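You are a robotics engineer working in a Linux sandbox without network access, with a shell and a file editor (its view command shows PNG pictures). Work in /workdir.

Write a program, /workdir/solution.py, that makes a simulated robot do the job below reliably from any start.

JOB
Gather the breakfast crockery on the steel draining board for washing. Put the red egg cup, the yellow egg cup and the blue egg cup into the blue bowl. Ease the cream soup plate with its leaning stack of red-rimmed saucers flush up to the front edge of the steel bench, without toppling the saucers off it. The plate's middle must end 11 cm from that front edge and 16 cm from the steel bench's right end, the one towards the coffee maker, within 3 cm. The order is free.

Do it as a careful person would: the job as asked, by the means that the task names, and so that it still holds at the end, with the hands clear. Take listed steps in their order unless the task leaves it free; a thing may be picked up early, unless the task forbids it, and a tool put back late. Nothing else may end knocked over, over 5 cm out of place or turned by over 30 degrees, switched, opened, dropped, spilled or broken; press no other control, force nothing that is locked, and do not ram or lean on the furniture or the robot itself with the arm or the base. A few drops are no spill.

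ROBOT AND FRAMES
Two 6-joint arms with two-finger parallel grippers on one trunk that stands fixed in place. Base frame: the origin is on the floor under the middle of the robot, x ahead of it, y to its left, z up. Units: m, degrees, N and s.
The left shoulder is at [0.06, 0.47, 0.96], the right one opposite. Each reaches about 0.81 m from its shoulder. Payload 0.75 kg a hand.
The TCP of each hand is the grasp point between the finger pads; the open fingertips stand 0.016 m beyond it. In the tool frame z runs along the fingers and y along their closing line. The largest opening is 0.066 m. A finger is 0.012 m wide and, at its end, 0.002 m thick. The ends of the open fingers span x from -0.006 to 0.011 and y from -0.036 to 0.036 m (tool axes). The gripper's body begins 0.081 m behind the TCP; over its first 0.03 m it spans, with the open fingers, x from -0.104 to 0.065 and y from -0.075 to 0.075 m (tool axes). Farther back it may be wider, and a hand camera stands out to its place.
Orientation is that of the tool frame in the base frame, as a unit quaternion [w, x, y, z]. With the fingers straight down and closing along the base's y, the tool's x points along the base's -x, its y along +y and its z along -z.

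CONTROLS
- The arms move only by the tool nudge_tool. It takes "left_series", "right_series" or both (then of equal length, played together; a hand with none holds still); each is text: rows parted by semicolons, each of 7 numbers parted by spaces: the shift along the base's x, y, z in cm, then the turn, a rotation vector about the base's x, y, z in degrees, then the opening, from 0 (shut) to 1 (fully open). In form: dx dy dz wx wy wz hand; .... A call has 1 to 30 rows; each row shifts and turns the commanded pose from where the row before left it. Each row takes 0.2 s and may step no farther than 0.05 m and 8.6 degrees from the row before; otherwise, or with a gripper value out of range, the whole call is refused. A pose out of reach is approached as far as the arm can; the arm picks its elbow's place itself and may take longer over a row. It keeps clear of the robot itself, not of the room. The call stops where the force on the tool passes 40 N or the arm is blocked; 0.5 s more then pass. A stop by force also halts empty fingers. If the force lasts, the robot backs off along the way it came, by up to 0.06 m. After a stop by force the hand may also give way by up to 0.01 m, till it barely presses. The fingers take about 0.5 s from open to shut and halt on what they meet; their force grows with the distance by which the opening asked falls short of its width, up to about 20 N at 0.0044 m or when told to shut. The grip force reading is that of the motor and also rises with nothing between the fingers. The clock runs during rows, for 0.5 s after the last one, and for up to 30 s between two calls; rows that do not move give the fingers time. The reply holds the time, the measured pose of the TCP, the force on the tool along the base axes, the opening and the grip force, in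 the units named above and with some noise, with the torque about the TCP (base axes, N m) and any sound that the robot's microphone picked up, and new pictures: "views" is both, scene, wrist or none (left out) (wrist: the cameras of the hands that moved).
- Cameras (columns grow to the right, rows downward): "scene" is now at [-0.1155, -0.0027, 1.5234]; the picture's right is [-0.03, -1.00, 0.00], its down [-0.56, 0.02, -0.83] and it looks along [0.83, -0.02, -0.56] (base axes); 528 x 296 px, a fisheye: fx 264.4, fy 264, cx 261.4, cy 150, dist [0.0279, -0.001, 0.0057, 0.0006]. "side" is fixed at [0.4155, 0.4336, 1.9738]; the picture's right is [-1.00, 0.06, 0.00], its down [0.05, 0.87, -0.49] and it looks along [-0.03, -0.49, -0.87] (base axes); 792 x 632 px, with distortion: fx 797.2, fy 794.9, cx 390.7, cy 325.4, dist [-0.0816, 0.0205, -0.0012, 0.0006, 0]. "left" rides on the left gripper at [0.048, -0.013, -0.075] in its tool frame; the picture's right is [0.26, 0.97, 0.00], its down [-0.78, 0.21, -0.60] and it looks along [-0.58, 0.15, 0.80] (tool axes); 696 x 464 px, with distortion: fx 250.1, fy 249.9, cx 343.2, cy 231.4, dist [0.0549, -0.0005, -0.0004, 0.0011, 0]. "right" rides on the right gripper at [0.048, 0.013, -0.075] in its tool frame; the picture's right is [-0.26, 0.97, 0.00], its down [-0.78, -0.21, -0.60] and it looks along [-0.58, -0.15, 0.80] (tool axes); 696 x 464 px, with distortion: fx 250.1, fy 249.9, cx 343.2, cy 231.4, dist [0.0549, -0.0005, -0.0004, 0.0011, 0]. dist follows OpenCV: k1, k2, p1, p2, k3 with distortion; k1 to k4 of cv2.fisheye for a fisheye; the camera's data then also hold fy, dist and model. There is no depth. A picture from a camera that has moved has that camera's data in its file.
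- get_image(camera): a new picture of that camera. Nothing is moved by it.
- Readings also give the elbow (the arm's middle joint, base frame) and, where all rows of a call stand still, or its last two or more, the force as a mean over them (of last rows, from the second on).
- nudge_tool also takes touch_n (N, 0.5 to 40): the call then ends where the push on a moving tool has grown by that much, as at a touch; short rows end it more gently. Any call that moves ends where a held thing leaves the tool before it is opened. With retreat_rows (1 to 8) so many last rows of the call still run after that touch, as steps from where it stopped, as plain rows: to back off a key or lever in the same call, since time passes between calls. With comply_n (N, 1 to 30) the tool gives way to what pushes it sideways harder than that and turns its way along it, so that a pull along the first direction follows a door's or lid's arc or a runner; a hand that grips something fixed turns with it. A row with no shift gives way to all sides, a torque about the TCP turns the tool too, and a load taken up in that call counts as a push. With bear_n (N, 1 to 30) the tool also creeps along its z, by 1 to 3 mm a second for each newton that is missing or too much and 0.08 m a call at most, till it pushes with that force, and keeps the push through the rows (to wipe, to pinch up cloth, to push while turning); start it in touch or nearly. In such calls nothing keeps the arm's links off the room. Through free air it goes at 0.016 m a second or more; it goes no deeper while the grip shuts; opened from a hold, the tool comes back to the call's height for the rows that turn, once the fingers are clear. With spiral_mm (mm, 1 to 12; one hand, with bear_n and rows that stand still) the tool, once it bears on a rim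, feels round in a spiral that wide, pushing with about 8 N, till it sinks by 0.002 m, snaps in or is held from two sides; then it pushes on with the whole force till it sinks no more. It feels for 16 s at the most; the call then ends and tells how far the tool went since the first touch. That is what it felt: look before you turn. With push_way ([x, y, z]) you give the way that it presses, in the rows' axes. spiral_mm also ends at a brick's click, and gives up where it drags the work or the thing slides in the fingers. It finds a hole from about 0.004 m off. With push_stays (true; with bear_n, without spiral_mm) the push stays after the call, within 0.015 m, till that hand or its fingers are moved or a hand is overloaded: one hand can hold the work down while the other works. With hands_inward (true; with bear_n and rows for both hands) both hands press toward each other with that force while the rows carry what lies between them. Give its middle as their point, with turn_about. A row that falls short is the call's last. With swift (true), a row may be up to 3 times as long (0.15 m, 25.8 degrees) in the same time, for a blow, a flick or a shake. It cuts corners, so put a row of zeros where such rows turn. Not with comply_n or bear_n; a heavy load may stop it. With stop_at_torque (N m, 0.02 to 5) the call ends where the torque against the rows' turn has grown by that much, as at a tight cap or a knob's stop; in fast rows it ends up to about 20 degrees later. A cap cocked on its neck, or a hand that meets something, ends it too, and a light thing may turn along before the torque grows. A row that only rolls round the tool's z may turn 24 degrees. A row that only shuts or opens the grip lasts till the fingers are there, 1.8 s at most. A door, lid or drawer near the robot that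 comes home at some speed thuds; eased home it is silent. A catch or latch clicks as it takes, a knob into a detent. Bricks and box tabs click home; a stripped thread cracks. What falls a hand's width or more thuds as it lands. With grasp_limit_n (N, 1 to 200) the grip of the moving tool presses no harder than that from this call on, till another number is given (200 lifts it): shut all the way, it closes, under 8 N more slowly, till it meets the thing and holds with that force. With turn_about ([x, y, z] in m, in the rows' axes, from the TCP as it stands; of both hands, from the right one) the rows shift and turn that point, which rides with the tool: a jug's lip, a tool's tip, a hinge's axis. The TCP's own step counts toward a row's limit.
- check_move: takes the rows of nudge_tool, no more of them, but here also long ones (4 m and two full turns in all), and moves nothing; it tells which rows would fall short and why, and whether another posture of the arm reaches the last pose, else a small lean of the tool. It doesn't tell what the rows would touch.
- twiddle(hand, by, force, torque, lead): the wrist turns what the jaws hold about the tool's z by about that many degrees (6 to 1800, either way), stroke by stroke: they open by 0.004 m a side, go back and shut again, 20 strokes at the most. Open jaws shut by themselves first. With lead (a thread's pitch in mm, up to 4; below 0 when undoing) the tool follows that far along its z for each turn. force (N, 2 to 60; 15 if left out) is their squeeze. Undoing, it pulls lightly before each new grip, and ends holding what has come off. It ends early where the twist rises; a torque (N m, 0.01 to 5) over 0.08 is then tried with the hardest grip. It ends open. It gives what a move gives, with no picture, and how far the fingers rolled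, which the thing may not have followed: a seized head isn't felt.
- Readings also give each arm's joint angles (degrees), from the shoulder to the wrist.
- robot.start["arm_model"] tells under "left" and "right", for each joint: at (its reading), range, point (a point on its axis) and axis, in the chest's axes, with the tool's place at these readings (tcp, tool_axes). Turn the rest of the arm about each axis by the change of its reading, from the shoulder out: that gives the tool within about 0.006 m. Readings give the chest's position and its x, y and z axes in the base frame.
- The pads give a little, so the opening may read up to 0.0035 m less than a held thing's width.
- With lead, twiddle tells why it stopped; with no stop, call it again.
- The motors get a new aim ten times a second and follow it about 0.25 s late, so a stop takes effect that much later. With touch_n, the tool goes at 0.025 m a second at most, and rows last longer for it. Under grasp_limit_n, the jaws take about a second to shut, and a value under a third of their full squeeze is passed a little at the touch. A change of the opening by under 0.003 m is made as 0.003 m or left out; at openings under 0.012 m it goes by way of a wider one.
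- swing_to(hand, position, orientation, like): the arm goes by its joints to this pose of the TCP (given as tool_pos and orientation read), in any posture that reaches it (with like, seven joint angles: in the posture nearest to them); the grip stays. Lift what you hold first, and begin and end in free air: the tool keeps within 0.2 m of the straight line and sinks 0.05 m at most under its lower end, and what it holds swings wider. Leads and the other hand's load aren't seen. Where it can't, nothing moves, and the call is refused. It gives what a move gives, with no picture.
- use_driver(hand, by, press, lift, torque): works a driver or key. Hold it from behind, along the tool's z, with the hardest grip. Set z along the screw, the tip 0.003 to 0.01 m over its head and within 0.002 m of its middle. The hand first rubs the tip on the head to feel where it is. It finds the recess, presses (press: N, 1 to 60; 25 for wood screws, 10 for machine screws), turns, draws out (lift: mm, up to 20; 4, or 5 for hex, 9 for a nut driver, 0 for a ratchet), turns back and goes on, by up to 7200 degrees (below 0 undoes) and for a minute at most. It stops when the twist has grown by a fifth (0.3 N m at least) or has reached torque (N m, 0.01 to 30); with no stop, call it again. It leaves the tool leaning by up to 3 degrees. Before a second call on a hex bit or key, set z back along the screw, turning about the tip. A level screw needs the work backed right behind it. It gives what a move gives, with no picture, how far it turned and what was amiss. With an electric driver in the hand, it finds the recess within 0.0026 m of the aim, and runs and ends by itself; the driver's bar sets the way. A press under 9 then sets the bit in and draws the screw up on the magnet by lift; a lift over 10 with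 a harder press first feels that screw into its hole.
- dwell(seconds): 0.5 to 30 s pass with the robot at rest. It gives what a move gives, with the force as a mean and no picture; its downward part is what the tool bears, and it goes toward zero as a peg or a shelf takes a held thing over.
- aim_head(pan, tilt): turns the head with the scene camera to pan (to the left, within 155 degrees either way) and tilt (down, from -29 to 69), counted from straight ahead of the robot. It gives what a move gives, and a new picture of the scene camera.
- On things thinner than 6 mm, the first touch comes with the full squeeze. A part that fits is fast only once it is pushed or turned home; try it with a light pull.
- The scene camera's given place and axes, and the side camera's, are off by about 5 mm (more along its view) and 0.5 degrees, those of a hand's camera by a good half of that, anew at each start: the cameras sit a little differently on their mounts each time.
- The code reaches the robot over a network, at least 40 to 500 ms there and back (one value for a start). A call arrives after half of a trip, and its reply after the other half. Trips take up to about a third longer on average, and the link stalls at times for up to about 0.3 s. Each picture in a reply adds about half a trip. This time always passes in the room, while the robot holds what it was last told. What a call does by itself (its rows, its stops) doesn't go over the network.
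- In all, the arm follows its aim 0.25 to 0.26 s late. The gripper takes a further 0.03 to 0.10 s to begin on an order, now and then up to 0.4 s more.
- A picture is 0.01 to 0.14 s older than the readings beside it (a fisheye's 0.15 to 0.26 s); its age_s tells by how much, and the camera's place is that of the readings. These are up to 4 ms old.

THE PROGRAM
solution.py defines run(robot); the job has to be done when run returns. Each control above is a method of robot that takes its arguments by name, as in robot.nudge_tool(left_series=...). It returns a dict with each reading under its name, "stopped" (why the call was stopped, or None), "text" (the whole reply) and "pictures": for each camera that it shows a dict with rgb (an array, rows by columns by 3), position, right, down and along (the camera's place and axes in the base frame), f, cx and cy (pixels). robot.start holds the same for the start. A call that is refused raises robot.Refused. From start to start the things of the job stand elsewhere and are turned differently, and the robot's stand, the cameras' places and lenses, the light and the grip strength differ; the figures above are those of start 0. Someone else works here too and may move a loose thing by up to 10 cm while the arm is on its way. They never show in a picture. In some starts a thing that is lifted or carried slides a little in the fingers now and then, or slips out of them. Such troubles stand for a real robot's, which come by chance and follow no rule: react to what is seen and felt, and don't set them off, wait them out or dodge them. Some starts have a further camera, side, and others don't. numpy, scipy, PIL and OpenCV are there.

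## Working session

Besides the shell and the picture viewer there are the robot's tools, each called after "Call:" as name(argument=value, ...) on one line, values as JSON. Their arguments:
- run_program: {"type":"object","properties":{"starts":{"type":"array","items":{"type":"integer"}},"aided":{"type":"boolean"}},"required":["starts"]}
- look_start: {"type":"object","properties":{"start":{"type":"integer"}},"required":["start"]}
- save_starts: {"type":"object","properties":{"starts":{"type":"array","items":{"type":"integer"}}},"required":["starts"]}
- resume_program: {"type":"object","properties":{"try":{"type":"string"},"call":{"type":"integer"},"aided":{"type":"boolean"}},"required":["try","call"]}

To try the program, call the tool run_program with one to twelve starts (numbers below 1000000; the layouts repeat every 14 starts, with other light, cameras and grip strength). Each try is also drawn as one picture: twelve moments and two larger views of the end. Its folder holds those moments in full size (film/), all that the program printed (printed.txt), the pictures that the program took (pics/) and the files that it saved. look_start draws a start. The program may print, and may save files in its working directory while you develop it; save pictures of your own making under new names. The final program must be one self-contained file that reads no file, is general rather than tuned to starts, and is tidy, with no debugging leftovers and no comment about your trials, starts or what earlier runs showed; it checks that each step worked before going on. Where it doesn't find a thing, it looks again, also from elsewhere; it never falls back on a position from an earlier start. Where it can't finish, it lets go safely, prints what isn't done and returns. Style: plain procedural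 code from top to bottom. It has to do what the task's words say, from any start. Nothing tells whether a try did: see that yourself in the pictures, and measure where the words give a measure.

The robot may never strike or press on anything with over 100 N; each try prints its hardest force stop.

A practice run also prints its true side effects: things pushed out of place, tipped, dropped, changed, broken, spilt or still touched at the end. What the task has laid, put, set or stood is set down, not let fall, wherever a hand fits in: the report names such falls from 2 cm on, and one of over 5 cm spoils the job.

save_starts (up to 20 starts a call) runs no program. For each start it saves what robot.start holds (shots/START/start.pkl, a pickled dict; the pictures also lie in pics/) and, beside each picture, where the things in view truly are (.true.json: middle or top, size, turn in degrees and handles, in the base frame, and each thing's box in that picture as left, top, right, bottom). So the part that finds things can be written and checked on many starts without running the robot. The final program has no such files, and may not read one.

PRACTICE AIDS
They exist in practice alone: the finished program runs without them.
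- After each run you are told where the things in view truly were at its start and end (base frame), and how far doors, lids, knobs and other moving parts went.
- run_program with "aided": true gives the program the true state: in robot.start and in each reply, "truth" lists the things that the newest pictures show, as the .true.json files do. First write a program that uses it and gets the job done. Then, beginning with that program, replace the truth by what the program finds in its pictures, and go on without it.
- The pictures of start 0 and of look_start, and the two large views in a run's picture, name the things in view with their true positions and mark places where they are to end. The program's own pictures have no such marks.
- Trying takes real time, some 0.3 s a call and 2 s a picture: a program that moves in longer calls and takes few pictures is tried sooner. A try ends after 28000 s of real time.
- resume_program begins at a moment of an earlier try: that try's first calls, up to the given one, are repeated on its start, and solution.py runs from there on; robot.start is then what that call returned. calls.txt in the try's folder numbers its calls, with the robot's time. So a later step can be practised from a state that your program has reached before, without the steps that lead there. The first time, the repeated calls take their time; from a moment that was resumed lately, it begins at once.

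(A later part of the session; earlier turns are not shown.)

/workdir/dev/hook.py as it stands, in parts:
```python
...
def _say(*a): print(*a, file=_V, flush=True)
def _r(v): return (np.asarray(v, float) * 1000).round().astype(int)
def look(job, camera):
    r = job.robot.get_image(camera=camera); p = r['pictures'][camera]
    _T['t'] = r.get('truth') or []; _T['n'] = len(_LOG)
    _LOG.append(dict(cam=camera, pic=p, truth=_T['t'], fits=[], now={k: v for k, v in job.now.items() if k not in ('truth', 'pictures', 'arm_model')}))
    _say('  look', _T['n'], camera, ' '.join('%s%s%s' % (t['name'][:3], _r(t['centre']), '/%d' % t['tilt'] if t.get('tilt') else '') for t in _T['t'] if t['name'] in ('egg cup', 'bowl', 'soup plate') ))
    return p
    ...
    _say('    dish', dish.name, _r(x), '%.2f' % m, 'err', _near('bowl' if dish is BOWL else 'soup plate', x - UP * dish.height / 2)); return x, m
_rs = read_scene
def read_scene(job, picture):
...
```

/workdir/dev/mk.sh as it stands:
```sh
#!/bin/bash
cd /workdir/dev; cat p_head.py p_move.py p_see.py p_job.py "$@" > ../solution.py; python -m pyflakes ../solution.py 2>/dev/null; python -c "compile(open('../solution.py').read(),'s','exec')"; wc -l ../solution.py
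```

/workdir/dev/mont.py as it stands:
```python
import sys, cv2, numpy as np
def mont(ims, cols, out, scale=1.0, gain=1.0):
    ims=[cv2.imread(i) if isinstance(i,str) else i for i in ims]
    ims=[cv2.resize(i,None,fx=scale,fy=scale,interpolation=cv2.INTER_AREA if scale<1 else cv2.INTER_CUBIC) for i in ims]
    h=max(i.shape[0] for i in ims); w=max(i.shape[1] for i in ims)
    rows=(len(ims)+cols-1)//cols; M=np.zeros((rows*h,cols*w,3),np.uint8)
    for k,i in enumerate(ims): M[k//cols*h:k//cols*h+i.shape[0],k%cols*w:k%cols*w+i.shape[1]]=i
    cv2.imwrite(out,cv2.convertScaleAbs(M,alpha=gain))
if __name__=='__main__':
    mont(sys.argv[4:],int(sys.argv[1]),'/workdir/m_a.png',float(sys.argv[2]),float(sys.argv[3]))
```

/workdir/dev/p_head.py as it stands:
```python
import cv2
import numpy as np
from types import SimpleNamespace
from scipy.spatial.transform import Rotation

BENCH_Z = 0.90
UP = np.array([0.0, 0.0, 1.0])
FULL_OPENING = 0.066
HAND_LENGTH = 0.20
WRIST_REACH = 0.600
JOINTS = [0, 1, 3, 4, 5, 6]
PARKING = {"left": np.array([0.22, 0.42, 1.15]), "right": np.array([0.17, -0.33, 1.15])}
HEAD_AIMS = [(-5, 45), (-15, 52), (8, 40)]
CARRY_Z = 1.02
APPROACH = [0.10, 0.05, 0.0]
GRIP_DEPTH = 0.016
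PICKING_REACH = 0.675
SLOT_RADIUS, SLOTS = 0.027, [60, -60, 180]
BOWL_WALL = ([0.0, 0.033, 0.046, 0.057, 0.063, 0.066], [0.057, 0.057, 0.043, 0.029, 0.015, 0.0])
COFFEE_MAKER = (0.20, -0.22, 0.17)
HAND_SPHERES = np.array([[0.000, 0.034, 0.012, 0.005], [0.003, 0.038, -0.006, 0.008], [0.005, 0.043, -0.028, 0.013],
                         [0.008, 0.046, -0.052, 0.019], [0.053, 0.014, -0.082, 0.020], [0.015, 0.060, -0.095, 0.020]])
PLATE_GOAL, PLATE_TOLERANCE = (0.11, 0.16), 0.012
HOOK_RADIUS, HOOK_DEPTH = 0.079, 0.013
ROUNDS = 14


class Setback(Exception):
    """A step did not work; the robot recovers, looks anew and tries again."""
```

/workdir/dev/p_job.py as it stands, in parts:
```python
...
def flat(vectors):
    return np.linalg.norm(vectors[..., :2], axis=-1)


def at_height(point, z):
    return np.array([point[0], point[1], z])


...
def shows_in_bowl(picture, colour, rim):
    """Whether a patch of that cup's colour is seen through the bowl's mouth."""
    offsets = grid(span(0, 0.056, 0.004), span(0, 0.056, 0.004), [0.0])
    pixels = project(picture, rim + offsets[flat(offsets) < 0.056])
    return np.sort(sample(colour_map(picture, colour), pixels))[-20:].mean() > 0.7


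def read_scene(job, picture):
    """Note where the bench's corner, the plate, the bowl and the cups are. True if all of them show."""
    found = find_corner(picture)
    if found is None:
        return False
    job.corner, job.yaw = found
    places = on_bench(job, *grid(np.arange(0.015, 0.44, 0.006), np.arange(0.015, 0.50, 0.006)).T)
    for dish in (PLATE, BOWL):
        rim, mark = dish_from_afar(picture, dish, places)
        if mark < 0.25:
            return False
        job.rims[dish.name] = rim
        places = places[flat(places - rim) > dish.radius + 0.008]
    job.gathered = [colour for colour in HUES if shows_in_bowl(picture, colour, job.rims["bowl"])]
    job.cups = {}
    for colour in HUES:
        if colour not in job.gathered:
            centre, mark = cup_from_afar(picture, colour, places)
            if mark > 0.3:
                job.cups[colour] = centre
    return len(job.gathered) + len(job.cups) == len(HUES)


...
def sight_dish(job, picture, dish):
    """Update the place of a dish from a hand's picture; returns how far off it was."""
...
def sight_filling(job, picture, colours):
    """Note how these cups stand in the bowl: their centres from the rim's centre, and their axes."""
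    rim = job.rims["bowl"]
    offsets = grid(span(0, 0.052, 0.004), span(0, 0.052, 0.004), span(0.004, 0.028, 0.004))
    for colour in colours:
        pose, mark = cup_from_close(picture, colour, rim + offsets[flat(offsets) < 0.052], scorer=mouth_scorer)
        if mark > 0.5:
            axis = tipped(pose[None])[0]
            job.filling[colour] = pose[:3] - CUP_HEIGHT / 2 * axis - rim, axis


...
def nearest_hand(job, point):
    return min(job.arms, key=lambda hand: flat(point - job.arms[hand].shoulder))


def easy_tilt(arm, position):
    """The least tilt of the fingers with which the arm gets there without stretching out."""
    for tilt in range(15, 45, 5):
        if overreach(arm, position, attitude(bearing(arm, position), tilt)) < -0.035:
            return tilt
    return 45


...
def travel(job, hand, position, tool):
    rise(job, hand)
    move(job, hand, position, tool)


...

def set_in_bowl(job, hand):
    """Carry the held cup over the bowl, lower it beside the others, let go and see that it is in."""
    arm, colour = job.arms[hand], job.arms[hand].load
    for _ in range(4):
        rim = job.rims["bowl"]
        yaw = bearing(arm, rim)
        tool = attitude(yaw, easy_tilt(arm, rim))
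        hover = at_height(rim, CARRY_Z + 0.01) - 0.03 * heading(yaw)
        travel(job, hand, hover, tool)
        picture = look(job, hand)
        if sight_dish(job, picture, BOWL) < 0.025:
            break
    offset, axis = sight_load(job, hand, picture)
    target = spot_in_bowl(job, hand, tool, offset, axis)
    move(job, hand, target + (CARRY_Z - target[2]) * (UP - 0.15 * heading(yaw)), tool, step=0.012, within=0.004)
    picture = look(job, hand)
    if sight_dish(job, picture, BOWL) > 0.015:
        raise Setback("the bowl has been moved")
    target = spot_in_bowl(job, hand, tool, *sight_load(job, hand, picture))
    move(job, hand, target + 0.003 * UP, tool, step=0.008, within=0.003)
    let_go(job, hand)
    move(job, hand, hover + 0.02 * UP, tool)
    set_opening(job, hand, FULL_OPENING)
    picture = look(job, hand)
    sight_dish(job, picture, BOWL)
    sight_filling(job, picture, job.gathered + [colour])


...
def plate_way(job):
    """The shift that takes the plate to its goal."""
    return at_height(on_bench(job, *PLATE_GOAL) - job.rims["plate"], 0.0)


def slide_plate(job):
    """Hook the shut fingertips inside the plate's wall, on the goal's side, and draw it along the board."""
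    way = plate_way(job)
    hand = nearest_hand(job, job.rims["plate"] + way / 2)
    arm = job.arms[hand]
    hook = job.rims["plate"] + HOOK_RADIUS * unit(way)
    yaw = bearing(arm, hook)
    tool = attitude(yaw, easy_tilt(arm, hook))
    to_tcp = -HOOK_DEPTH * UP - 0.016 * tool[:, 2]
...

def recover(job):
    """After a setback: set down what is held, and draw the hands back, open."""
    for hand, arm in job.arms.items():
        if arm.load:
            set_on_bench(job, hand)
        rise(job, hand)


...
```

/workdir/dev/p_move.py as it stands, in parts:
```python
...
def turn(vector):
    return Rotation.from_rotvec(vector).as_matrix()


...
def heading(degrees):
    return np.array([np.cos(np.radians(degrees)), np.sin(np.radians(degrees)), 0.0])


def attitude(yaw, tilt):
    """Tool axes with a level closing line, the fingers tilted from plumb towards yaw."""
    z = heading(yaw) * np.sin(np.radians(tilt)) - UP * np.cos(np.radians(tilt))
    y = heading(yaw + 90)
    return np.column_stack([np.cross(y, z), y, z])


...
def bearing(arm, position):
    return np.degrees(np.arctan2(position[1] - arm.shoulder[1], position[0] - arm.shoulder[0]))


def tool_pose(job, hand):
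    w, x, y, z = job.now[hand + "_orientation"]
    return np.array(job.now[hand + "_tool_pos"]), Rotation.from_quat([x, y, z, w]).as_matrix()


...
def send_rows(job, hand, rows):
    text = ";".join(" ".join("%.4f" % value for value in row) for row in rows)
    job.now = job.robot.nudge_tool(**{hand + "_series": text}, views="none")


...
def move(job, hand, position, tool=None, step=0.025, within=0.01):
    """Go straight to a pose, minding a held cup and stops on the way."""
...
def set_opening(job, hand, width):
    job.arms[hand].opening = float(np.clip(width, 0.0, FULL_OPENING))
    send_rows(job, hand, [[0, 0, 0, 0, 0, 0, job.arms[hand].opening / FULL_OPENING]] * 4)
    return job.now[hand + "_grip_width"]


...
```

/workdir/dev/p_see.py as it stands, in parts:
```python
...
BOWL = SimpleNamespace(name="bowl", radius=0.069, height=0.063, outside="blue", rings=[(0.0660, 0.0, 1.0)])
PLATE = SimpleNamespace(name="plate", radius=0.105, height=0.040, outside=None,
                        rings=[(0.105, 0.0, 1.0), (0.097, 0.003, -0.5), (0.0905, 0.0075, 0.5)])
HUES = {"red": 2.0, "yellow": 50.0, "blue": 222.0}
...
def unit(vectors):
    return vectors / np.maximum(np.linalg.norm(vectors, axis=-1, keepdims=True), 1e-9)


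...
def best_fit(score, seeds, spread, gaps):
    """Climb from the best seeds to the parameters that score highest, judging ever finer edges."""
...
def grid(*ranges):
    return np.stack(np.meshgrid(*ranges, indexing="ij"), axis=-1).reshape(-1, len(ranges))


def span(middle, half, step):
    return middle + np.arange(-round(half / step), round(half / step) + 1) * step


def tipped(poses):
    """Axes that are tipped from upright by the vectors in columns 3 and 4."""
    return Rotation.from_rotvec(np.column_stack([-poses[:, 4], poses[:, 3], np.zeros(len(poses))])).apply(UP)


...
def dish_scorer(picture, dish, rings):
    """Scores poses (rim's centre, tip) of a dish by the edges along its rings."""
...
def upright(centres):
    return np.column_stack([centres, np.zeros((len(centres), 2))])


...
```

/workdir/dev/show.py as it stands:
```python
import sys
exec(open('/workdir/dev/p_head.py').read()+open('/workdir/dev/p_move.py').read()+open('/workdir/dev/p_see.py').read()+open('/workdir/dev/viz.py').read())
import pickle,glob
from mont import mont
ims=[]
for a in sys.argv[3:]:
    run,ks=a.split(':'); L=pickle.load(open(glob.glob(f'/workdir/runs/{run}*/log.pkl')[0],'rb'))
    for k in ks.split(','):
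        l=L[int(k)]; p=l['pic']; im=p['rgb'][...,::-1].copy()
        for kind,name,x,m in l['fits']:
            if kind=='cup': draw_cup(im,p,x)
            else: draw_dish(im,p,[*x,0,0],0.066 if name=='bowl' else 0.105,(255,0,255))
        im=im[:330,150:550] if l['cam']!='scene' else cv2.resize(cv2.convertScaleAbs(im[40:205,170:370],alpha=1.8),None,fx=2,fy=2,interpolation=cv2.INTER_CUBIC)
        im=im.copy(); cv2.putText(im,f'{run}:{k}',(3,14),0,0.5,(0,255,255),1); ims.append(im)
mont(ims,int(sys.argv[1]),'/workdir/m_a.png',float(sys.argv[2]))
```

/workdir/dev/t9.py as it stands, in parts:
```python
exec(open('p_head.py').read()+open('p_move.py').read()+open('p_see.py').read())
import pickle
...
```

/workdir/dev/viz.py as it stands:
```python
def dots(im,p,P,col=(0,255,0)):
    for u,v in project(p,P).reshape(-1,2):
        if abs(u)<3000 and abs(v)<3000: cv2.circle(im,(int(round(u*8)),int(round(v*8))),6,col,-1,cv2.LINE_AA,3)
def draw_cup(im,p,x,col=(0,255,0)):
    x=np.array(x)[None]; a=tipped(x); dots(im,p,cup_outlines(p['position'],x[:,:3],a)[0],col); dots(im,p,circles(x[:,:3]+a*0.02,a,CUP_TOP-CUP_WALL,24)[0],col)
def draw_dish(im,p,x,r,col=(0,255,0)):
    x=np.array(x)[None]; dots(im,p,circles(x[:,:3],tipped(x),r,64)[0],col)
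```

View /workdir/m_a.png

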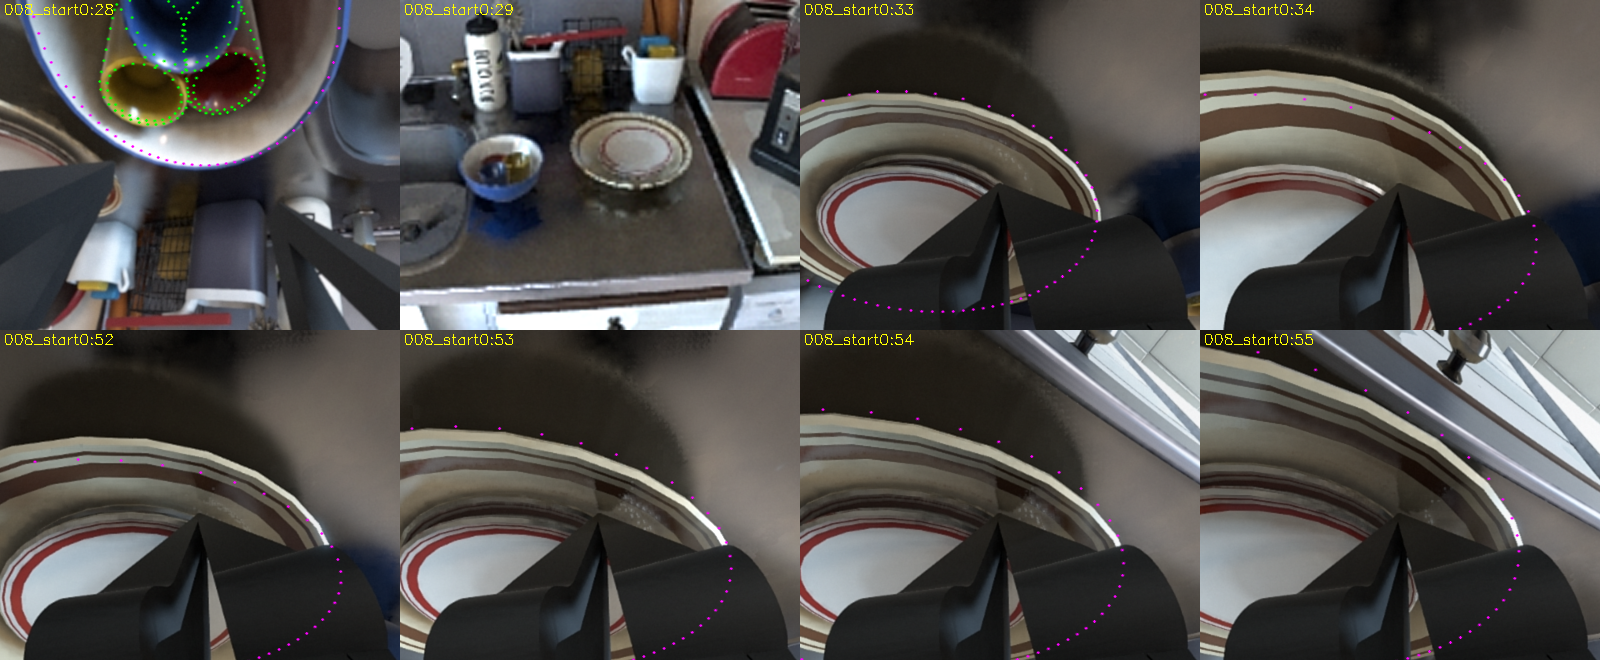

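```bash
cd /workdir/dev; cat > t10.py <<'E'
exec(open('p_head.py').read()+open('p_move.py').read()+open('p_see.py').read()+open('viz.py').read())
import pickle
from mont import mont
np.set_printoptions(precision=1,suppress=True,linewidth=160)
L=pickle.load(open('../runs/008_start0/log.pkl','rb')); ims=[]
for k in (33,34,40,46,52,53,54,55):
    l=L[k]; p=l['pic']; t=[t for t in l['truth'] if t['name']=='soup plate'][0]; c=np.array(t['centre'])+[-.002,-.004,-.008]
    seeds=[]
    for az in range(150,250,5):
        tip=np.radians(t['tilt'])*heading(az)[:2]; a=tipped(np.array([[0,0,0,*tip]]))[0]
        seeds+=[[*(c+0.02*a+d),*tip] for d in grid(*[span(0,.004,.002)]*3)]
    x,m=best_fit(dish_scorer(p,PLATE,PLATE.rings),seeds,[.001,.001,.001,.015,.015],[4,3,3,2,2,2,2])
    job=SimpleNamespace(now=l['now']); pos,R=tool_pose(job,'right'); a=tipped(x[None])[0]; s=''
    for q in ([0.005,0.003,0.016],[-0.005,0.003,0.016]):
        d=pos+R@q-x[:3]; h=d@a; s+=' r%.1f z%.1f'%(1000*np.linalg.norm(d-h*a),1000*h+40)
    print(k,t['tilt'],'fit tip',np.degrees(x[3:]),'%.2f'%m,(x[:3]-0.02*a-t['centre'])*1000,s,[(np.array(u['centre'])-t['centre'])*1000 for u in l['truth'] if u['name']=='saucer'], l['now']['right_contact_force'])
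    im=p['rgb'][...,::-1].copy(); draw_dish(im,p,x,0.105); dots(im,p,(pos+R@[0.005,0.003,0.016])[None],(0,0,255)); ims.append(im[40:330,60:500])
mont(ims[1:5],2,'/workdir/m_a.png',1.5,1.4)
E
python t10.py
```

```text
33 0 fit tip [ 2.1 -3.1] 0.84 [-2.1 -2.1 -8.6]  r87.1 z61.0 r80.1 z63.6 [array([ 0., -6., -4.]), array([  5., -11.,   5.])] [-13.2, -8.8, -6.8]
34 30 fit tip [-27.  -5.] 0.91 [ 1.7 -4.5 -8.9]  r75.4 z34.9 r68.7 z33.0 [array([-10., -11.,   1.]), array([-3., -6., -6.])] [-16.6, -11.9, 3.8]
40 28 fit tip [-26.8   6.5] 0.68 [ 0.2 -2.8 -1.6]  r65.3 z26.4 r57.7 z25.7 [array([-3., -6., -2.]), array([-3., -8., 10.])] [8.9, 3.2, 19.2]
46 22 fit tip [-17.4   3. ] 0.80 [ 1.  -5.8 -8.1]  r76.9 z34.1 r69.3 z34.7 [array([-10.,  -4.,   2.]), array([-7., -4., -5.])] [-12.7, -7.9, 9.4]
52 10 fit tip [-10.1  -0.9] 0.82 [ 0.1 -6.  -3.4]  r80.6 z30.5 r73.0 z31.7 [array([-9., -5.,  3.]), array([-7., -4., -4.])] [-1.3, 2.2, 2.3]
53 0 fit tip [ 1.6 -1.4] 0.41 [-0.7 -5.5 -6.4]  r74.3 z27.0 r67.6 z29.6 [array([-6., -5., -4.]), array([-1., -4.,  5.])] [-7.9, -12.2, 2.6]
54 0 fit tip [ 2.2 -2.5] 0.69 [-1.1 -5.5 -9.5]  r74.2 z28.4 r68.2 z31.1 [array([-6., -5., -4.]), array([-1., -4.,  5.])] [14.9, 10.3, 7.6]
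55 0 fit tip [0.8 1.3] 0.48 [-3.4 -7.5 -2.4]  r68.5 z21.1 r64.5 z24.0 [array([-4., -5., -4.]), array([ 2., -6.,  5.])] [8.3, 3.3, 7.0]
```

View /workdir/m_a.png

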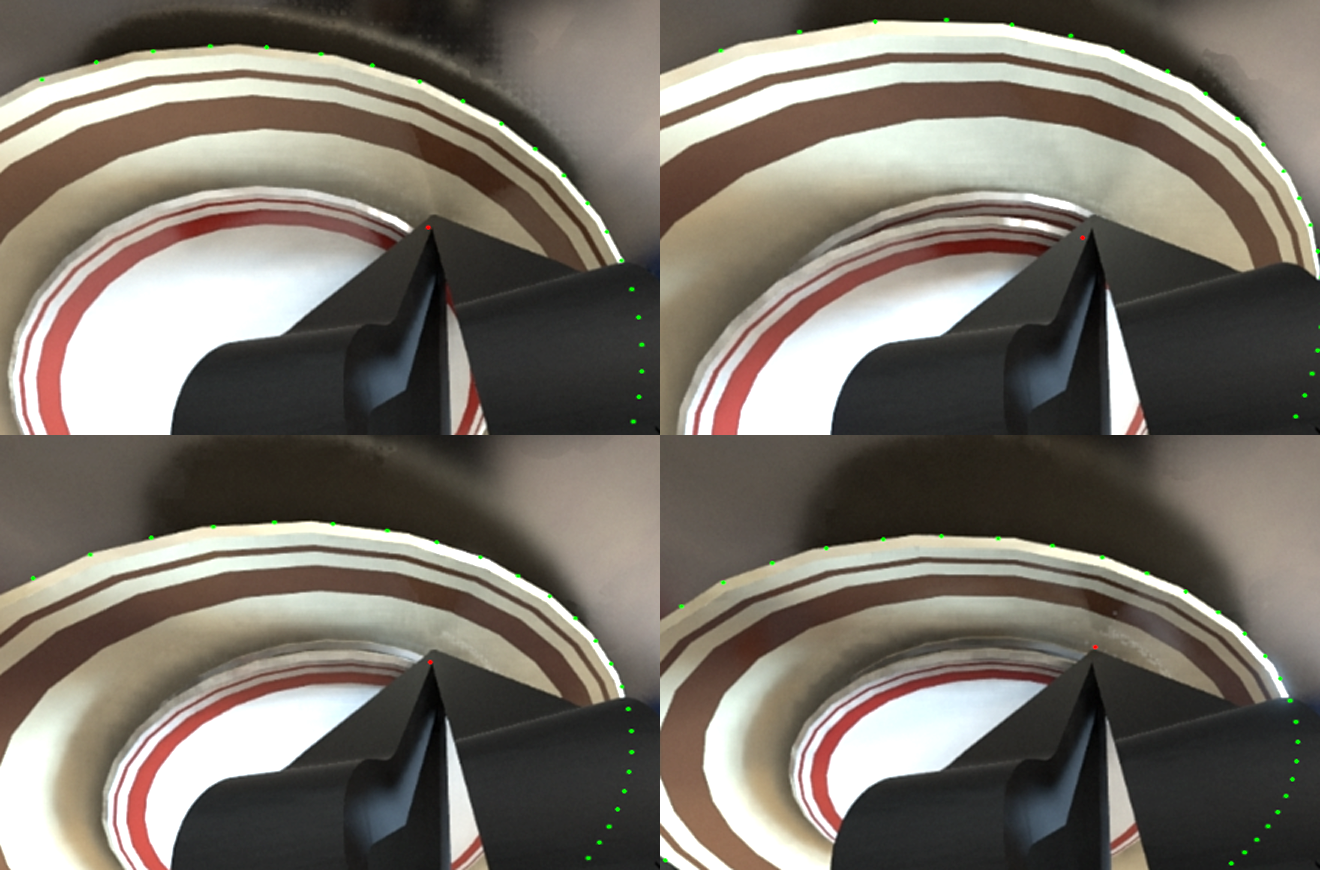

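```bash
cd /workdir/dev; python - <<'E'
s=open('p_job.py').read()
a=s.index('def slide_plate'); b=s.index('def recover')
s=s[:a]+'''def sight_hooked_plate(job, hand, pull, reach):
    """Update the plate's place from close by; returns the degrees by which it leans towards pull."""
    picture, side = look(job, hand), np.cross(UP, pull)
    pivot = PLATE_FOOT * pull - PLATE.height * UP
    shifts = grid(span(0, reach, 0.003), span(0, reach, 0.003), [0.0])
    seeds = [upright(job.rims["plate"] + pivot - turn(lean * side) @ pivot + shifts) + [0, 0, 0, *lean * pull[:2]]
             for lean in np.radians(np.arange(0, 30, 3))]
    pose, mark = best_fit(dish_scorer(picture, PLATE, PLATE.rings), np.vstack(seeds) + [0, 0, 0, *job.level],
                          [0.0015, 0.0015, 0.001, 0.015, 0.015], [5, 4, 3, 3, 2, 2, 2])
    if mark < 0.4:
        raise Setback("the plate is not where it was")
    lean = (pose[3:] - job.level) @ pull[:2]
    job.rims["plate"] = pose[:3] - pivot + turn(lean * side) @ pivot
    job.last = pose, mark
    return np.degrees(lean)


def hook_plate(job, hand, pull):
    """Lower the shut fingertips inside the plate's wall until the plate just stirs."""
    arm = job.arms[hand]
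    hook = job.rims["plate"] + HOOK_RADIUS * pull
    yaw = bearing(arm, hook) / 2
    tool = attitude(yaw, easy_tilt(arm, hook))
    set_opening(job, hand, FULL_OPENING)
    travel(job, hand, at_height(hook, CARRY_Z + 0.01) - 0.03 * heading(yaw), tool)
    if sight_dish(job, look(job, hand), PLATE) > 0.04:
        raise Setback("the plate has been moved")
    set_opening(job, hand, 0.0)
    for above in (0.03, 0.004):
        hook = job.rims["plate"] + HOOK_RADIUS * pull
        move(job, hand, hook + above * UP - FINGERTIP * tool[:, 2], tool, step=0.006, within=0.005)
        if sight_dish(job, look(job, hand), PLATE) > 0.012:
            raise Setback("the plate has been moved")
    job.level = np.zeros(2)
    rim = job.rims["plate"]
    sight_hooked_plate(job, hand, pull, 0.003)
    job.level, job.rims["plate"] = job.last[0][3:], job.last[0][:3]
    for _ in range(14):
        send_rows(job, hand, [[0, 0, -0.1, 0, 0, 0, 0]] * 2)
        lean = sight_hooked_plate(job, hand, pull, 0.003)
        if lean > 2.5 or fingertip(job, hand)[2] < job.rims["plate"][2] - 0.018:
            return
    raise Setback("the fingertips do not get down into the plate")


def fingertip(job, hand):
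    position, tool = tool_pose(job, hand)
    return position + FINGERTIP * tool[:, 2]


def slide_plate(job):
    """Hook the fingertips inside the plate's wall, on the goal's side, and draw it along the board."""
    way = plate_way(job)
    hand = nearest_hand(job, job.rims["plate"] + way / 2)
    hook_plate(job, hand, unit(way))
    goal, pull = job.rims["plate"] + way, unit(way)
    tool, height = tool_pose(job, hand)[1], fingertip(job, hand)[2] + 0.001
    for _ in range(10):
        rim = job.rims["plate"]
        rest = at_height(goal - rim, 0.0)
        if rest @ unit(way) < 0.004:
            break
        lead = flat(fingertip(job, hand) - rim)
        if lead > PLATE.radius - 0.005:
            raise Setback("the fingertips slid out of the plate")
        pull = unit(unit(rest) * min(1.0, flat(rest) / 0.05) + 0.3 * unit(way))
        shift = pull * min(0.03, rest @ unit(way))
        move(job, hand, at_height(rim + lead * pull + shift, height) - FINGERTIP * tool[:, 2], tool, step=0.005, within=1)
        job.rims["plate"] = rim + shift
        lean = sight_hooked_plate(job, hand, pull, 0.021)
        height += 0.0004 * max(0.0, lean - 3)
    move(job, hand, tool_pose(job, hand)[0] + 0.03 * UP, step=0.006, within=1)


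'''+s[b:]
s=s.replace('''    move(job, hand, hover + 0.02 * UP, tool)
    set_opening(job, hand, FULL_OPENING)
    picture = look(job, hand)
    sight_dish(job, picture, BOWL)
    sight_filling(job, picture, job.gathered + [colour])
''','''    inspect_bowl(job, hand, job.gathered + [colour])
''')
s=s.replace('''def set_in_bowl(''','''def inspect_bowl(job, hand, colours):
    """Look into the bowl from above with the open hand."""
    arm, rim = job.arms[hand], job.rims["bowl"]
    yaw, tilt = bearing(arm, rim), easy_tilt(arm, rim)
    travel(job, hand, at_height(rim, CARRY_Z + 0.05) - 0.002 * tilt * heading(yaw), attitude(yaw, tilt))
    set_opening(job, hand, FULL_OPENING)
    picture = look(job, hand)
    sight_dish(job, picture, BOWL)
    sight_filling(job, picture, colours)


def set_in_bowl(''')
s=s.replace('''    job.gathered = [colour for colour in HUES if shows_in_bowl(picture, colour, job.rims["bowl"])]''','''    job.gathered = [colour for colour in HUES
                    if colour in job.filling or shows_in_bowl(picture, colour, job.rims["bowl"])]''')
s=s.replace('''        if mark > 0.5:
            axis''','''        job.filling.pop(colour, None)
        if mark > 0.5:
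            axis''')
open('p_job.py','w').write(s)
s=open('p_head.py').read()
s=s.replace("HOOK_RADIUS, HOOK_DEPTH = 0.079, 0.013","HOOK_RADIUS, PLATE_FOOT, FINGERTIP = 0.078, 0.053, 0.016")
open('p_head.py','w').write(s)
s=open('hook.py').read()
s=s.replace("_rs = read_scene",'''_shp = sight_hooked_plate
def sight_hooked_plate(job, hand, pull, reach):
    lean = _shp(job, hand, pull, reach); d = fingertip(job, hand) - job.rims['plate']
    _say('    hooked lean %.1f' % lean, _r(job.rims['plate']), 'mark %.2f' % job.last[1], 'tip r%.1f z%.1f' % (1000 * flat(d), 1000 * d[2]), _r(fingertip(job, hand))); return lean
_rs = read_scene''')
open('hook.py','w').write(s)
E
./mk.sh hook.py; grep -n -i 'aim_head' ../runs/008_start0/calls.txt | head -20 | cut -c1-120
cat > v.sh <<'E'
#!/bin/bash
# plate part of a verbose log
awk '/^slide_plate/{p=1} p' /workdir/runs/$1/verbose.txt | grep -v 'to \[ 220  420\|to \[ 170 -330' | sed 's/egg\[[^]]*\]\(\/[0-9]*\)\?//g;s/bow\[[^]]*\]//;s/  */ /g' | awk '/^ look/{printf "%s",$0; next} {print}' | cut -c1-150
E
chmod +x v.sh
```

```text
916 ../solution.py
3:3 5.9 s aim_head
31:31 47.0 s aim_head
58:58 88.2 s aim_head
81:81 121.7 s aim_head
109:109 163.1 s aim_head
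111:111 165.3 s aim_head
113:113 167.5 s aim_head
132:132 197.2 s aim_head
134:134 199.5 s aim_head
136:136 202.0 s aim_head
156:156 233.2 s aim_head
158:158 235.5 s aim_head
160:160 237.7 s aim_head
176:176 264.9 s aim_head
178:178 267.2 s aim_head
180:180 269.6 s aim_head
```

Call:
resume_program(try="008_start0", call=108, aided=true)

```text
start 0: the program ran to its end; ended at 455 s after 262 calls; force stops 0; side effects: none; picture: runs/009_start0/film.png
truly, at the start (base frame, m): egg cup middle [0.399, -0.258, 0.92], turned -163.0 degrees; bowl middle [0.56, 0.074, 0.932], turned 163.0 degrees; egg cup middle [0.41, 0.062, 0.92], turned 26.0 degrees; egg cup middle [0.445, -0.05, 0.92], turned -105.0 degrees; soup plate middle [0.6, -0.15, 0.92], turned -90.0 degrees; steel draining board top [0.55, -0.08, 0.9], turned -90.0 degrees; coffee maker switch middle [0.524, -0.386, 1.01], turned to -0.0 degrees (shut 0.0, open 24.0); saucer middle [0.605, -0.161, 0.925], turned -90.0 degrees; saucer middle [0.6, -0.156, 0.916], turned -90.0 degrees; small jar middle [0.43, -0.378, 0.851], turned -90.0 degrees
truly, at the end (base frame, m): egg cup middle [0.527, 0.083, 0.943], turned -123.0 degrees; bowl middle [0.554, 0.072, 0.932], turned 161.0 degrees; egg cup middle [0.568, 0.085, 0.928], turned 46.0 degrees; egg cup middle [0.553, 0.047, 0.94], turned -93.0 degrees; soup plate middle [0.446, -0.141, 0.92], turned -72.0 degrees; steel draining board top [0.55, -0.08, 0.9], turned -90.0 degrees; filter holder middle [0.444, -0.571, 1.15], turned -116.0 degrees; coffee maker water arm with the filter lid middle [0.465, -0.55, 1.228], turned to 0.0 degrees (shut 0.0, open 75.0); coffee maker switch middle [0.524, -0.386, 1.01], turned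 to -0.0 degrees (shut 0.0, open 24.0); coffee jug middle [0.446, -0.578, 1.024], turned -104.0 degrees; small jar middle [0.43, -0.378, 0.851], turned -90.0 degrees; saucer middle [0.452, -0.144, 0.924], turned -85.0 degrees; saucer middle [0.45, -0.141, 0.917], turned -85.0 degrees; coffee maker middle [0.504, -0.505, 1.076], turned -136.0 degrees; dishwasher power button middle [0.346, -0.383, 0.757], slid to -0.0 (shut 0.0, open 0.004); dishwasher start button middle [0.346, -0.455, 0.757], slid to -0.0 (shut 0.0, open 0.004)
truly, parts that move: coffee maker switch turns from 0 (shut) to 24 (open) degrees: -0 at the start, -0 to -0 on the way, -0 at the end; coffee maker water arm with the filter lid turns from 0 (shut) to 75 (open) degrees: 0 at the start, 0 to 0 on the way, 0 at the end; dishwasher power button slides from 0 (shut) to 4 (open) mm: -0 at the start, -0 to -0 on the way, -0 at the end; dishwasher start button slides from 0 (shut) to 4 (open) mm: -0 at the start, -0 to -0 on the way, -0 at the end; pull-out bread board slides from 0 (shut) to 320 (open) mm: 0 at the start, 0 to 0 on the way, 0 at the end; top sink bench drawer slides from 0 (shut) to 380 (open) mm: 0 at the start, 0 to 0 on the way, 0 at the end; second sink bench drawer slides from 0 (shut) to 380 (open) mm: 0 at the start, 0 to 0 on the way, 0 at the end
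Setback: the fingertips do not get down into the plate
Setback: the fingertips do not get down into the plate
Setback: the fingertips slid out of the plate
Setback: the fingertips do not get down into the plate
```

```bash
cd /workdir/dev; ./v.sh 009_start0 | head -100
```

```text
slide_plate
 r t174 to [ 506 -159 1030] tilt15 err [ -1 -1 -14] F25 w66.0 
 r t175 to [ 506 -159 1030] tilt15 err [ 2 1 -7] F9 w66.0 
 look 3 right sou[ 600 -150 920] dish plate [ 598 -150 931] 1.27 err [-2 0 -9]
 r t181 to [ 517 -147 977] tilt15 err [-1 -3 -3] F9 w0.0 
 look 4 right sou[ 600 -150 920] dish plate [ 600 -154 931] 0.76 err [ 0 -4 -9]
 r t184 to [ 518 -151 950] tilt15 err [ 1 -2 -1] F14 w0.0 
 look 5 right sou[ 600 -150 920] dish plate [ 601 -156 932] 0.68 err [ 1 -6 -8]
 look 6 right sou[ 600 -150 920] hooked lean -2.1 [ 600 -156 934] mark 0.67 tip r77.6 z0.2 [ 522 -152 934]
 look 7 right sou[ 600 -150 920] hooked lean -0.3 [ 601 -156 932] mark 0.69 tip r77.1 z0.9 [ 524 -154 933]
 look 8 right sou[ 595 -150 920] hooked lean -0.1 [ 597 -156 932] mark 0.71 tip r73.2 z-2.2 [ 524 -155 930]
 look 9 right sou[ 595 -150 920] hooked lean -0.2 [ 597 -156 932] mark 0.71 tip r72.6 z-2.5 [ 524 -155 930]
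 look 10 right sou[ 595 -150 920] hooked lean 0.1 [ 597 -156 932] mark 0.71 tip r71.8 z-3.0 [ 525 -154 929]
 look 11 right sou[ 592 -150 920] hooked lean -0.2 [ 594 -156 933] mark 0.72 tip r68.7 z-5.4 [ 525 -155 927]
 look 12 right sou[ 588 -150 920] hooked lean -0.1 [ 590 -156 933] mark 0.74 tip r65.8 z-8.1 [ 524 -155 925]
 look 13 right sou[ 588 -150 920] hooked lean -0.1 [ 590 -156 933] mark 0.75 tip r64.9 z-8.5 [ 525 -155 924]
 look 14 right sou[ 588 -150 920] hooked lean -0.1 [ 590 -156 933] mark 0.74 tip r64.2 z-9.1 [ 526 -155 924]
 look 15 right sou[ 587 -150 920] hooked lean -0.2 [ 589 -155 933] mark 0.75 tip r63.0 z-9.6 [ 526 -154 923]
 look 16 right sou[ 587 -150 920] hooked lean -0.3 [ 589 -156 933] mark 0.74 tip r62.3 z-10.4 [ 527 -154 922]
 look 17 right sou[ 587 -150 920] hooked lean -0.2 [ 589 -156 933] mark 0.75 tip r61.2 z-11.3 [ 528 -153 922]
 look 18 right sou[ 587 -150 920] hooked lean 0.0 [ 589 -156 933] mark 0.75 tip r61.1 z-11.3 [ 528 -153 921]
 look 19 right sou[ 587 -150 920] hooked lean -0.2 [ 589 -156 933] mark 0.77 tip r60.0 z-11.9 [ 529 -153 921]
 look 20 right sou[ 587 -150 920] hooked lean -0.1 [ 589 -156 933] mark 0.77 tip r59.4 z-12.3 [ 530 -153 921]
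 !! the fingertips do not get down into the plate
 r t207 to [ 504 -168 1020] tilt17 err [ -9 1 -20] F9 w0.0 
 r t208 to [ 504 -168 1020] tilt17 err [-2 3 0] F9 w0.0 
 look 21 scene sou[ 587 -150 920] scene False [ 347 -308] {'plate': [599, -155], 'bowl': [570, 70]} ['yellow', 'blue']
 look 22 scene sou[ 587 -150 920] scene False [ 352 -312] {'plate': [600, -156], 'bowl': [570, 70]} ['yellow', 'blue']
 look 23 scene sou[ 587 -150 920] scene False [ 343 -304] {'plate': [598, -154], 'bowl': [570, 70]} ['yellow', 'blue']
slide_plate
 r t226 to [ 492 -158 1030] tilt15 err [ -4 -2 -12] F22 w66.0 
 r t227 to [ 492 -158 1030] tilt15 err [ 3 2 -1] F25 w66.0 
 look 24 right sou[ 587 -150 920] dish plate [ 584 -150 932] 1.31 err [-3 0 -8]
 r t232 to [ 503 -146 977] tilt15 err [ 1 0 -2] F8 w0.0 
 look 25 right sou[ 587 -150 920] dish plate [ 586 -154 931] 0.79 err [-1 -4 -9]
 r t235 to [ 504 -150 950] tilt15 err [ 2 -1 -2] F13 w0.0 
 look 26 right sou[ 587 -150 920] dish plate [ 588 -156 932] 0.67 err [ 1 -6 -8]
 look 27 right sou[ 587 -150 920] hooked lean -2.3 [ 586 -156 934] mark 0.67 tip r75.8 z-0.7 [ 511 -149 933]
 look 28 right sou[ 587 -150 920] hooked lean 0.0 [ 588 -156 932] mark 0.67 tip r76.2 z0.5 [ 512 -150 932]
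 look 29 right sou[ 586 -150 920] hooked lean -0.1 [ 588 -156 932] mark 0.68 tip r74.8 z-1.0 [ 513 -151 931]
 look 30 right sou[ 586 -150 920] hooked lean 0.0 [ 587 -156 932] mark 0.69 tip r74.0 z-1.2 [ 514 -151 931]
 look 31 right sou[ 586 -150 920] hooked lean 0.0 [ 587 -156 932] mark 0.69 tip r74.0 z-1.3 [ 514 -151 931]
 look 32 right sou[ 586 -150 920] hooked lean -0.0 [ 587 -156 932] mark 0.69 tip r73.5 z-2.0 [ 514 -151 930]
 look 33 right sou[ 580 -149 920] hooked lean -0.0 [ 582 -155 932] mark 0.72 tip r68.2 z-4.4 [ 514 -151 928]
 look 34 right sou[ 580 -149 920] hooked lean -0.0 [ 582 -155 932] mark 0.72 tip r67.8 z-6.0 [ 514 -151 926]
 look 35 right sou[ 580 -148 920] hooked lean 0.0 [ 581 -155 932] mark 0.72 tip r67.2 z-6.5 [ 514 -151 926]
 look 36 right sou[ 573 -148 920] hooked lean 0.1 [ 575 -154 933] mark 0.77 tip r61.2 z-11.3 [ 514 -152 921]
 look 37 right sou[ 573 -148 920] hooked lean -0.1 [ 575 -154 933] mark 0.78 tip r60.9 z-11.4 [ 514 -151 921]
 look 38 right sou[ 573 -148 920] hooked lean -0.1 [ 575 -154 933] mark 0.77 tip r60.6 z-11.3 [ 514 -151 921]
 look 39 right sou[ 573 -148 920] hooked lean 0.2 [ 575 -154 933] mark 0.75 tip r60.2 z-12.1 [ 515 -150 920]
 look 40 right sou[ 573 -148 920] hooked lean 0.3 [ 575 -154 933] mark 0.75 tip r59.6 z-12.5 [ 516 -150 920]
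 look 41 right sou[ 572 -148 920] hooked lean 0.1 [ 575 -154 932] mark 0.74 tip r58.8 z-12.8 [ 516 -150 920]
 !! the fingertips do not get down into the plate
 r t259 to [ 491 -166 1020] tilt17 err [ -4 2 -14] F10 w0.0 
 r t260 to [ 491 -166 1020] tilt17 err [-2 3 0] F9 w0.0 
 look 42 scene sou[ 572 -148 920] scene False [ 347 -308] {'plate': [585, -153], 'bowl': [570, 70]} ['yellow', 'blue']
 look 43 scene sou[ 572 -148 920] scene False [ 347 -310] {'plate': [585, -155], 'bowl': [572, 70]} ['yellow', 'blue']
 look 44 scene sou[ 572 -148 920] scene False [ 347 -306] {'plate': [585, -152], 'bowl': [572, 70]} ['yellow', 'blue']
slide_plate
 r t277 to [ 478 -158 1030] tilt15 err [ -2 -2 -10] F20 w65.8 
 r t278 to [ 478 -158 1030] tilt15 err [ 2 2 -1] F15 w65.8 
 look 45 right sou[ 572 -148 920] dish plate [ 570 -148 931] 1.30 err [-2 0 -9]
 r t284 to [ 488 -146 977] tilt15 err [ 1 0 -1] F8 w0.0 
 look 46 right sou[ 572 -148 920] dish plate [ 572 -152 931] 0.81 err [ 0 -4 -9]
 r t287 to [ 490 -150 950] tilt15 err [ 0 -1 -1] F10 w0.0 
 look 47 right sou[ 572 -148 920] dish plate [ 573 -154 932] 0.66 err [ 1 -6 -8]
 look 48 right sou[ 572 -148 920] hooked lean -2.2 [ 572 -154 933] mark 0.65 tip r77.8 z0.6 [ 494 -149 934]
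 look 49 right sou[ 572 -148 920] hooked lean -0.2 [ 573 -155 932] mark 0.67 tip r77.6 z1.2 [ 496 -150 933]
 look 50 right sou[ 572 -148 920] hooked lean -0.1 [ 573 -154 931] mark 0.67 tip r76.7 z0.9 [ 497 -150 932]
 look 51 right sou[ 570 -147 920] hooked lean -0.3 [ 571 -153 932] mark 0.67 tip r73.3 z-1.6 [ 498 -151 931]
 look 52 right sou[ 570 -147 920] hooked lean -0.1 [ 571 -153 932] mark 0.69 tip r73.1 z-2.0 [ 498 -151 930]
 look 53 right sou[ 570 -147 920] hooked lean -0.2 [ 571 -153 932] mark 0.68 tip r73.1 z-2.5 [ 498 -150 930]
 look 54 right sou[ 568 -146 920] hooked lean -0.1 [ 570 -153 932] mark 0.70 tip r70.9 z-4.2 [ 499 -150 928]
 look 55 right sou[ 568 -146 920] hooked lean -0.0 [ 569 -153 932] mark 0.70 tip r70.1 z-4.8 [ 499 -150 928]
 look 56 right sou[ 555 -146 920] hooked lean 4.5 [ 561 -152 935] mark 0.40 tip r63.8 z-15.0 [ 497 -151 920]
 r t302 to [ 463 -149 937] tilt16 err [ 1 -1 4] F22 w0.0 
 look 57 right sou[ 539 -146 920] hooked lean -0.0 [ 540 -152 932] mark 0.68 tip r71.8 z-7.3 [ 468 -148 925]
 r t304 to [ 434 -148 937] tilt16 err [ 2 -1 6] F22 w0.0 
 look 58 right sou[ 529 -148 930]/11 hooked lean 11.1 [ 536 -159 930] mark 0.60 tip r96.4 z-2.8 [ 440 -148 927]
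 r t307 to [ 406 -147 940] tilt16 err [1 0 5] F19 w0.0 
 look 59 right sou[ 507 -147 930]/11 hooked lean 10.2 [ 511 -158 931] mark 0.62 tip r100.5 z-1.2 [ 412 -145 930]
 !! the fingertips slid out of the plate
 r t309 to [ 391 -162 1020] tilt17 err [-3 4 -2] F9 w0.0 
 look 60 scene sou[ 505 -144 920] scene False [ 347 -308] {'plate': [516, -150], 'bowl': [571, 71]} ['yellow', 'blue']
 look 61 scene sou[ 505 -144 920] scene False [ 352 -314] {'plate': [516, -151], 'bowl': [569, 69]} ['yellow', 'blue']
 look 62 scene sou[ 505 -144 920] scene False [ 347 -306] {'plate': [515, -148], 'bowl': [569, 69]} ['yellow', 'blue']
slide_plate
 r t325 to [ 409 -156 1030] tilt15 err [-3 0 -7] F16 w66.0 
 look 63 right sou[ 505 -144 920] dish plate [ 502 -146 930] 1.22 err [ -3 -2 -10]
 r t331 to [ 420 -145 976] tilt15 err [-1 -1 -2] F8 w0.0 
 look 64 right sou[ 505 -144 920] dish plate [ 504 -150 930] 0.79 err [ -1 -6 -10]
 r t334 to [ 422 -149 950] tilt15 err [-2 -2 -2] F8 w0.0 
 look 65 right sou[ 505 -144 920] dish plate [ 505 -151 931] 0.63 err [ 0 -7 -9]
 look 66 right sou[ 505 -144 920] hooked lean -2.4 [ 504 -152 933] mark 0.64 tip r79.9 z-1.5 [ 424 -149 932]
 look 67 right sou[ 505 -144 920] hooked lean -0.2 [ 505 -151 931] mark 0.64 tip r79.8 z0.1 [ 425 -149 931]
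 look 68 right sou[ 505 -144 920] hooked lean 0.1 [ 506 -152 931] mark 0.64 tip r79.6 z-0.7 [ 426 -149 930]
 look 69 right sou[ 503 -143 920] hooked lean -0.1 [ 504 -151 932] mark 0.65 tip r77.7 z-2.8 [ 426 -149 929]
 look 70 right sou[ 502 -143 920] hooked lean -0.0 [ 503 -150 932] mark 0.67 tip r76.0 z-4.1 [ 427 -149 928]
 look 71 right sou[ 502 -143 920] hooked lean 0.1 [ 503 -150 932] mark 0.69 tip r75.0 z-4.4 [ 428 -150 927]
 look 72 right sou[ 502 -143 920] hooked lean -0.0 [ 503 -150 931] mark 0.69 tip r74.0 z-4.9 [ 429 -150 926]
```

```bash
cd /workdir/dev; ./v.sh 009_start0 | tail -n +101 | grep -v scene; python show.py 4 1 009_start0:55,56,57,58
```

```text
 look 73 right sou[ 502 -143 920] hooked lean 0.0 [ 503 -150 932] mark 0.70 tip r73.3 z-5.8 [ 430 -150 926]
 look 74 right sou[ 501 -143 920] hooked lean 0.1 [ 503 -150 932] mark 0.72 tip r71.9 z-6.8 [ 431 -150 925]
 look 75 right sou[ 491 -143 920] hooked lean 2.4 [ 495 -150 933] mark 0.51 tip r65.6 z-13.6 [ 430 -151 919]
 look 76 right sou[ 491 -143 920] hooked lean 0.2 [ 493 -150 932] mark 0.75 tip r62.7 z-13.4 [ 430 -151 919]
 look 77 right sou[ 491 -143 920] hooked lean 0.2 [ 493 -150 932] mark 0.76 tip r62.2 z-13.9 [ 431 -151 919]
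 look 78 right sou[ 491 -143 920] hooked lean -0.0 [ 493 -150 933] mark 0.76 tip r61.7 z-15.0 [ 431 -151 918]
 look 79 right sou[ 491 -143 920] hooked lean 0.0 [ 493 -150 933] mark 0.77 tip r61.4 z-15.1 [ 432 -151 917]
 look 80 right sou[ 491 -143 920] hooked lean -0.0 [ 493 -150 933] mark 0.76 tip r59.9 z-15.4 [ 433 -151 917]
 !! the fingertips do not get down into the plate
 r t358 to [ 409 -170 1020] tilt17 err [ -8 1 -17] F9 w0.0 
 r t359 to [ 409 -170 1020] tilt17 err [-3 2 0] F7 w0.0 
slide_plate
 r t374 to [ 391 -155 1030] tilt15 err [ 0 -1 -5] F14 w66.0 
 look 84 right sou[ 487 -144 920] dish plate [ 484 -146 930] 1.25 err [ -3 -2 -10]
 r t380 to [ 402 -144 976] tilt15 err [-2 -3 -3] F8 w0.0 
 look 85 right sou[ 487 -144 920] dish plate [ 486 -150 930] 0.75 err [ -1 -6 -10]
 r t382 to [ 404 -148 950] tilt15 err [-1 -1 -2] F7 w0.0 
 look 86 right sou[ 487 -144 920] dish plate [ 488 -151 931] 0.65 err [ 1 -7 -9]
 look 87 right sou[ 487 -144 920] hooked lean -2.5 [ 486 -151 933] mark 0.65 tip r79.3 z-1.1 [ 407 -148 932]
 look 88 right sou[ 487 -144 920] hooked lean 0.2 [ 488 -151 931] mark 0.66 tip r79.4 z-0.6 [ 409 -149 931]
 look 89 right sou[ 487 -144 920] hooked lean -0.1 [ 488 -151 931] mark 0.66 tip r77.7 z-1.6 [ 410 -149 930]
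 look 90 right sou[ 487 -144 920] hooked lean 0.0 [ 488 -152 931] mark 0.66 tip r77.5 z-1.6 [ 411 -149 929]
 look 91 right sou[ 486 -144 920] hooked lean -0.2 [ 487 -151 931] mark 0.67 tip r75.9 z-3.4 [ 411 -150 928]
 look 92 right sou[ 484 -145 920] hooked lean 0.1 [ 485 -152 932] mark 0.70 tip r73.7 z-5.1 [ 411 -150 927]
 look 93 right sou[ 484 -145 920] hooked lean 0.1 [ 485 -152 931] mark 0.70 tip r73.0 z-5.8 [ 412 -150 926]
 look 94 right sou[ 483 -146 920] hooked lean 0.0 [ 484 -153 931] mark 0.71 tip r71.5 z-6.6 [ 413 -150 925]
 look 95 right sou[ 483 -146 920] hooked lean 0.1 [ 484 -153 932] mark 0.71 tip r70.2 z-7.7 [ 414 -150 924]
 look 96 right sou[ 474 -146 920] hooked lean 2.8 [ 477 -154 934] mark 0.52 tip r64.4 z-14.9 [ 413 -150 919]
 r t399 to [ 379 -151 935] tilt16 err [-1 -1 1] F20 w0.0 
 look 97 right sou[ 447 -148 920] hooked lean -0.0 [ 448 -156 932] mark 0.76 tip r66.2 z-10.8 [ 382 -151 921]
 r t401 to [ 368 -145 935] tilt16 err [-1 0 -1] F9 w0.0 
 look 98 right sou[ 432 -148 920] hooked lean -0.1 [ 432 -155 932] mark 0.77 tip r61.8 z-13.3 [ 371 -144 919]
 r t403 to [ 367 -145 964] tilt16 err [-5 0 -8] F9 w0.0 
 r t405 to [ 348 -159 1020] tilt14 err [-1 2 0] F9 w0.0 
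slide_plate
 r t420 to [ 487 -140 1030] tilt15 err [-2 -1 -9] F25 w66.0 
 look 102 right sou[ 432 -148 920] dish plate [ 429 -139 938] 1.17 err [-3 9 -2]
 r t426 to [ 501 -120 984] tilt15 err [-1 -1 -4] F23 w0.0 
 look 103 right sou[ 432 -148 920] dish plate [ 432 -139 937] 0.99 err [ 0 9 -3]
 r t428 to [ 503 -120 957] tilt15 err [-1 -1 -2] F7 w0.0 
 look 104 right sou[ 432 -148 920] dish plate [ 427 -139 937] 0.73 err [-5 9 -3]
 look 105 right sou[ 432 -148 920] hooked lean 0.6 [ 428 -139 937] mark 0.70 tip r80.0 z2.5 [ 506 -119 939]
 look 106 right sou[ 432 -148 920] hooked lean -0.7 [ 428 -139 938] mark 0.72 tip r79.8 z-5.4 [ 505 -119 932]
 look 107 right sou[ 432 -148 920] hooked lean -0.9 [ 427 -139 938] mark 0.72 tip r81.0 z-6.2 [ 506 -119 932]
 look 108 right sou[ 432 -148 920] hooked lean 1.1 [ 430 -139 937] mark 0.71 tip r78.4 z-6.2 [ 506 -119 930]
 look 109 right sou[ 432 -148 920] hooked lean 1.4 [ 431 -138 936] mark 0.70 tip r77.8 z-6.7 [ 506 -119 929]
 look 110 right sou[ 432 -147 921]/1 hooked lean 2.2 [ 430 -139 936] mark 0.70 tip r79.2 z-7.6 [ 507 -119 929]
 look 111 right sou[ 432 -147 922]/2 hooked lean 3.2 [ 430 -139 937] mark 0.71 tip r80.5 z-8.7 [ 508 -118 928]
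 r t440 to [ 520 -115 944] tilt15 err [-3 2 1] F28 w0.0 
 look 112 right sou[ 446 -141 920] hooked lean -0.5 [ 443 -131 937] mark 0.73 tip r81.5 z-7.0 [ 522 -111 930]
 r t443 to [ 518 -112 976] tilt15 err [ 1 -1 -3] F22 w0.0 
 r t444 to [ 508 -122 1020] tilt15 err [ 2 1 -3] F10 w0.0 
```

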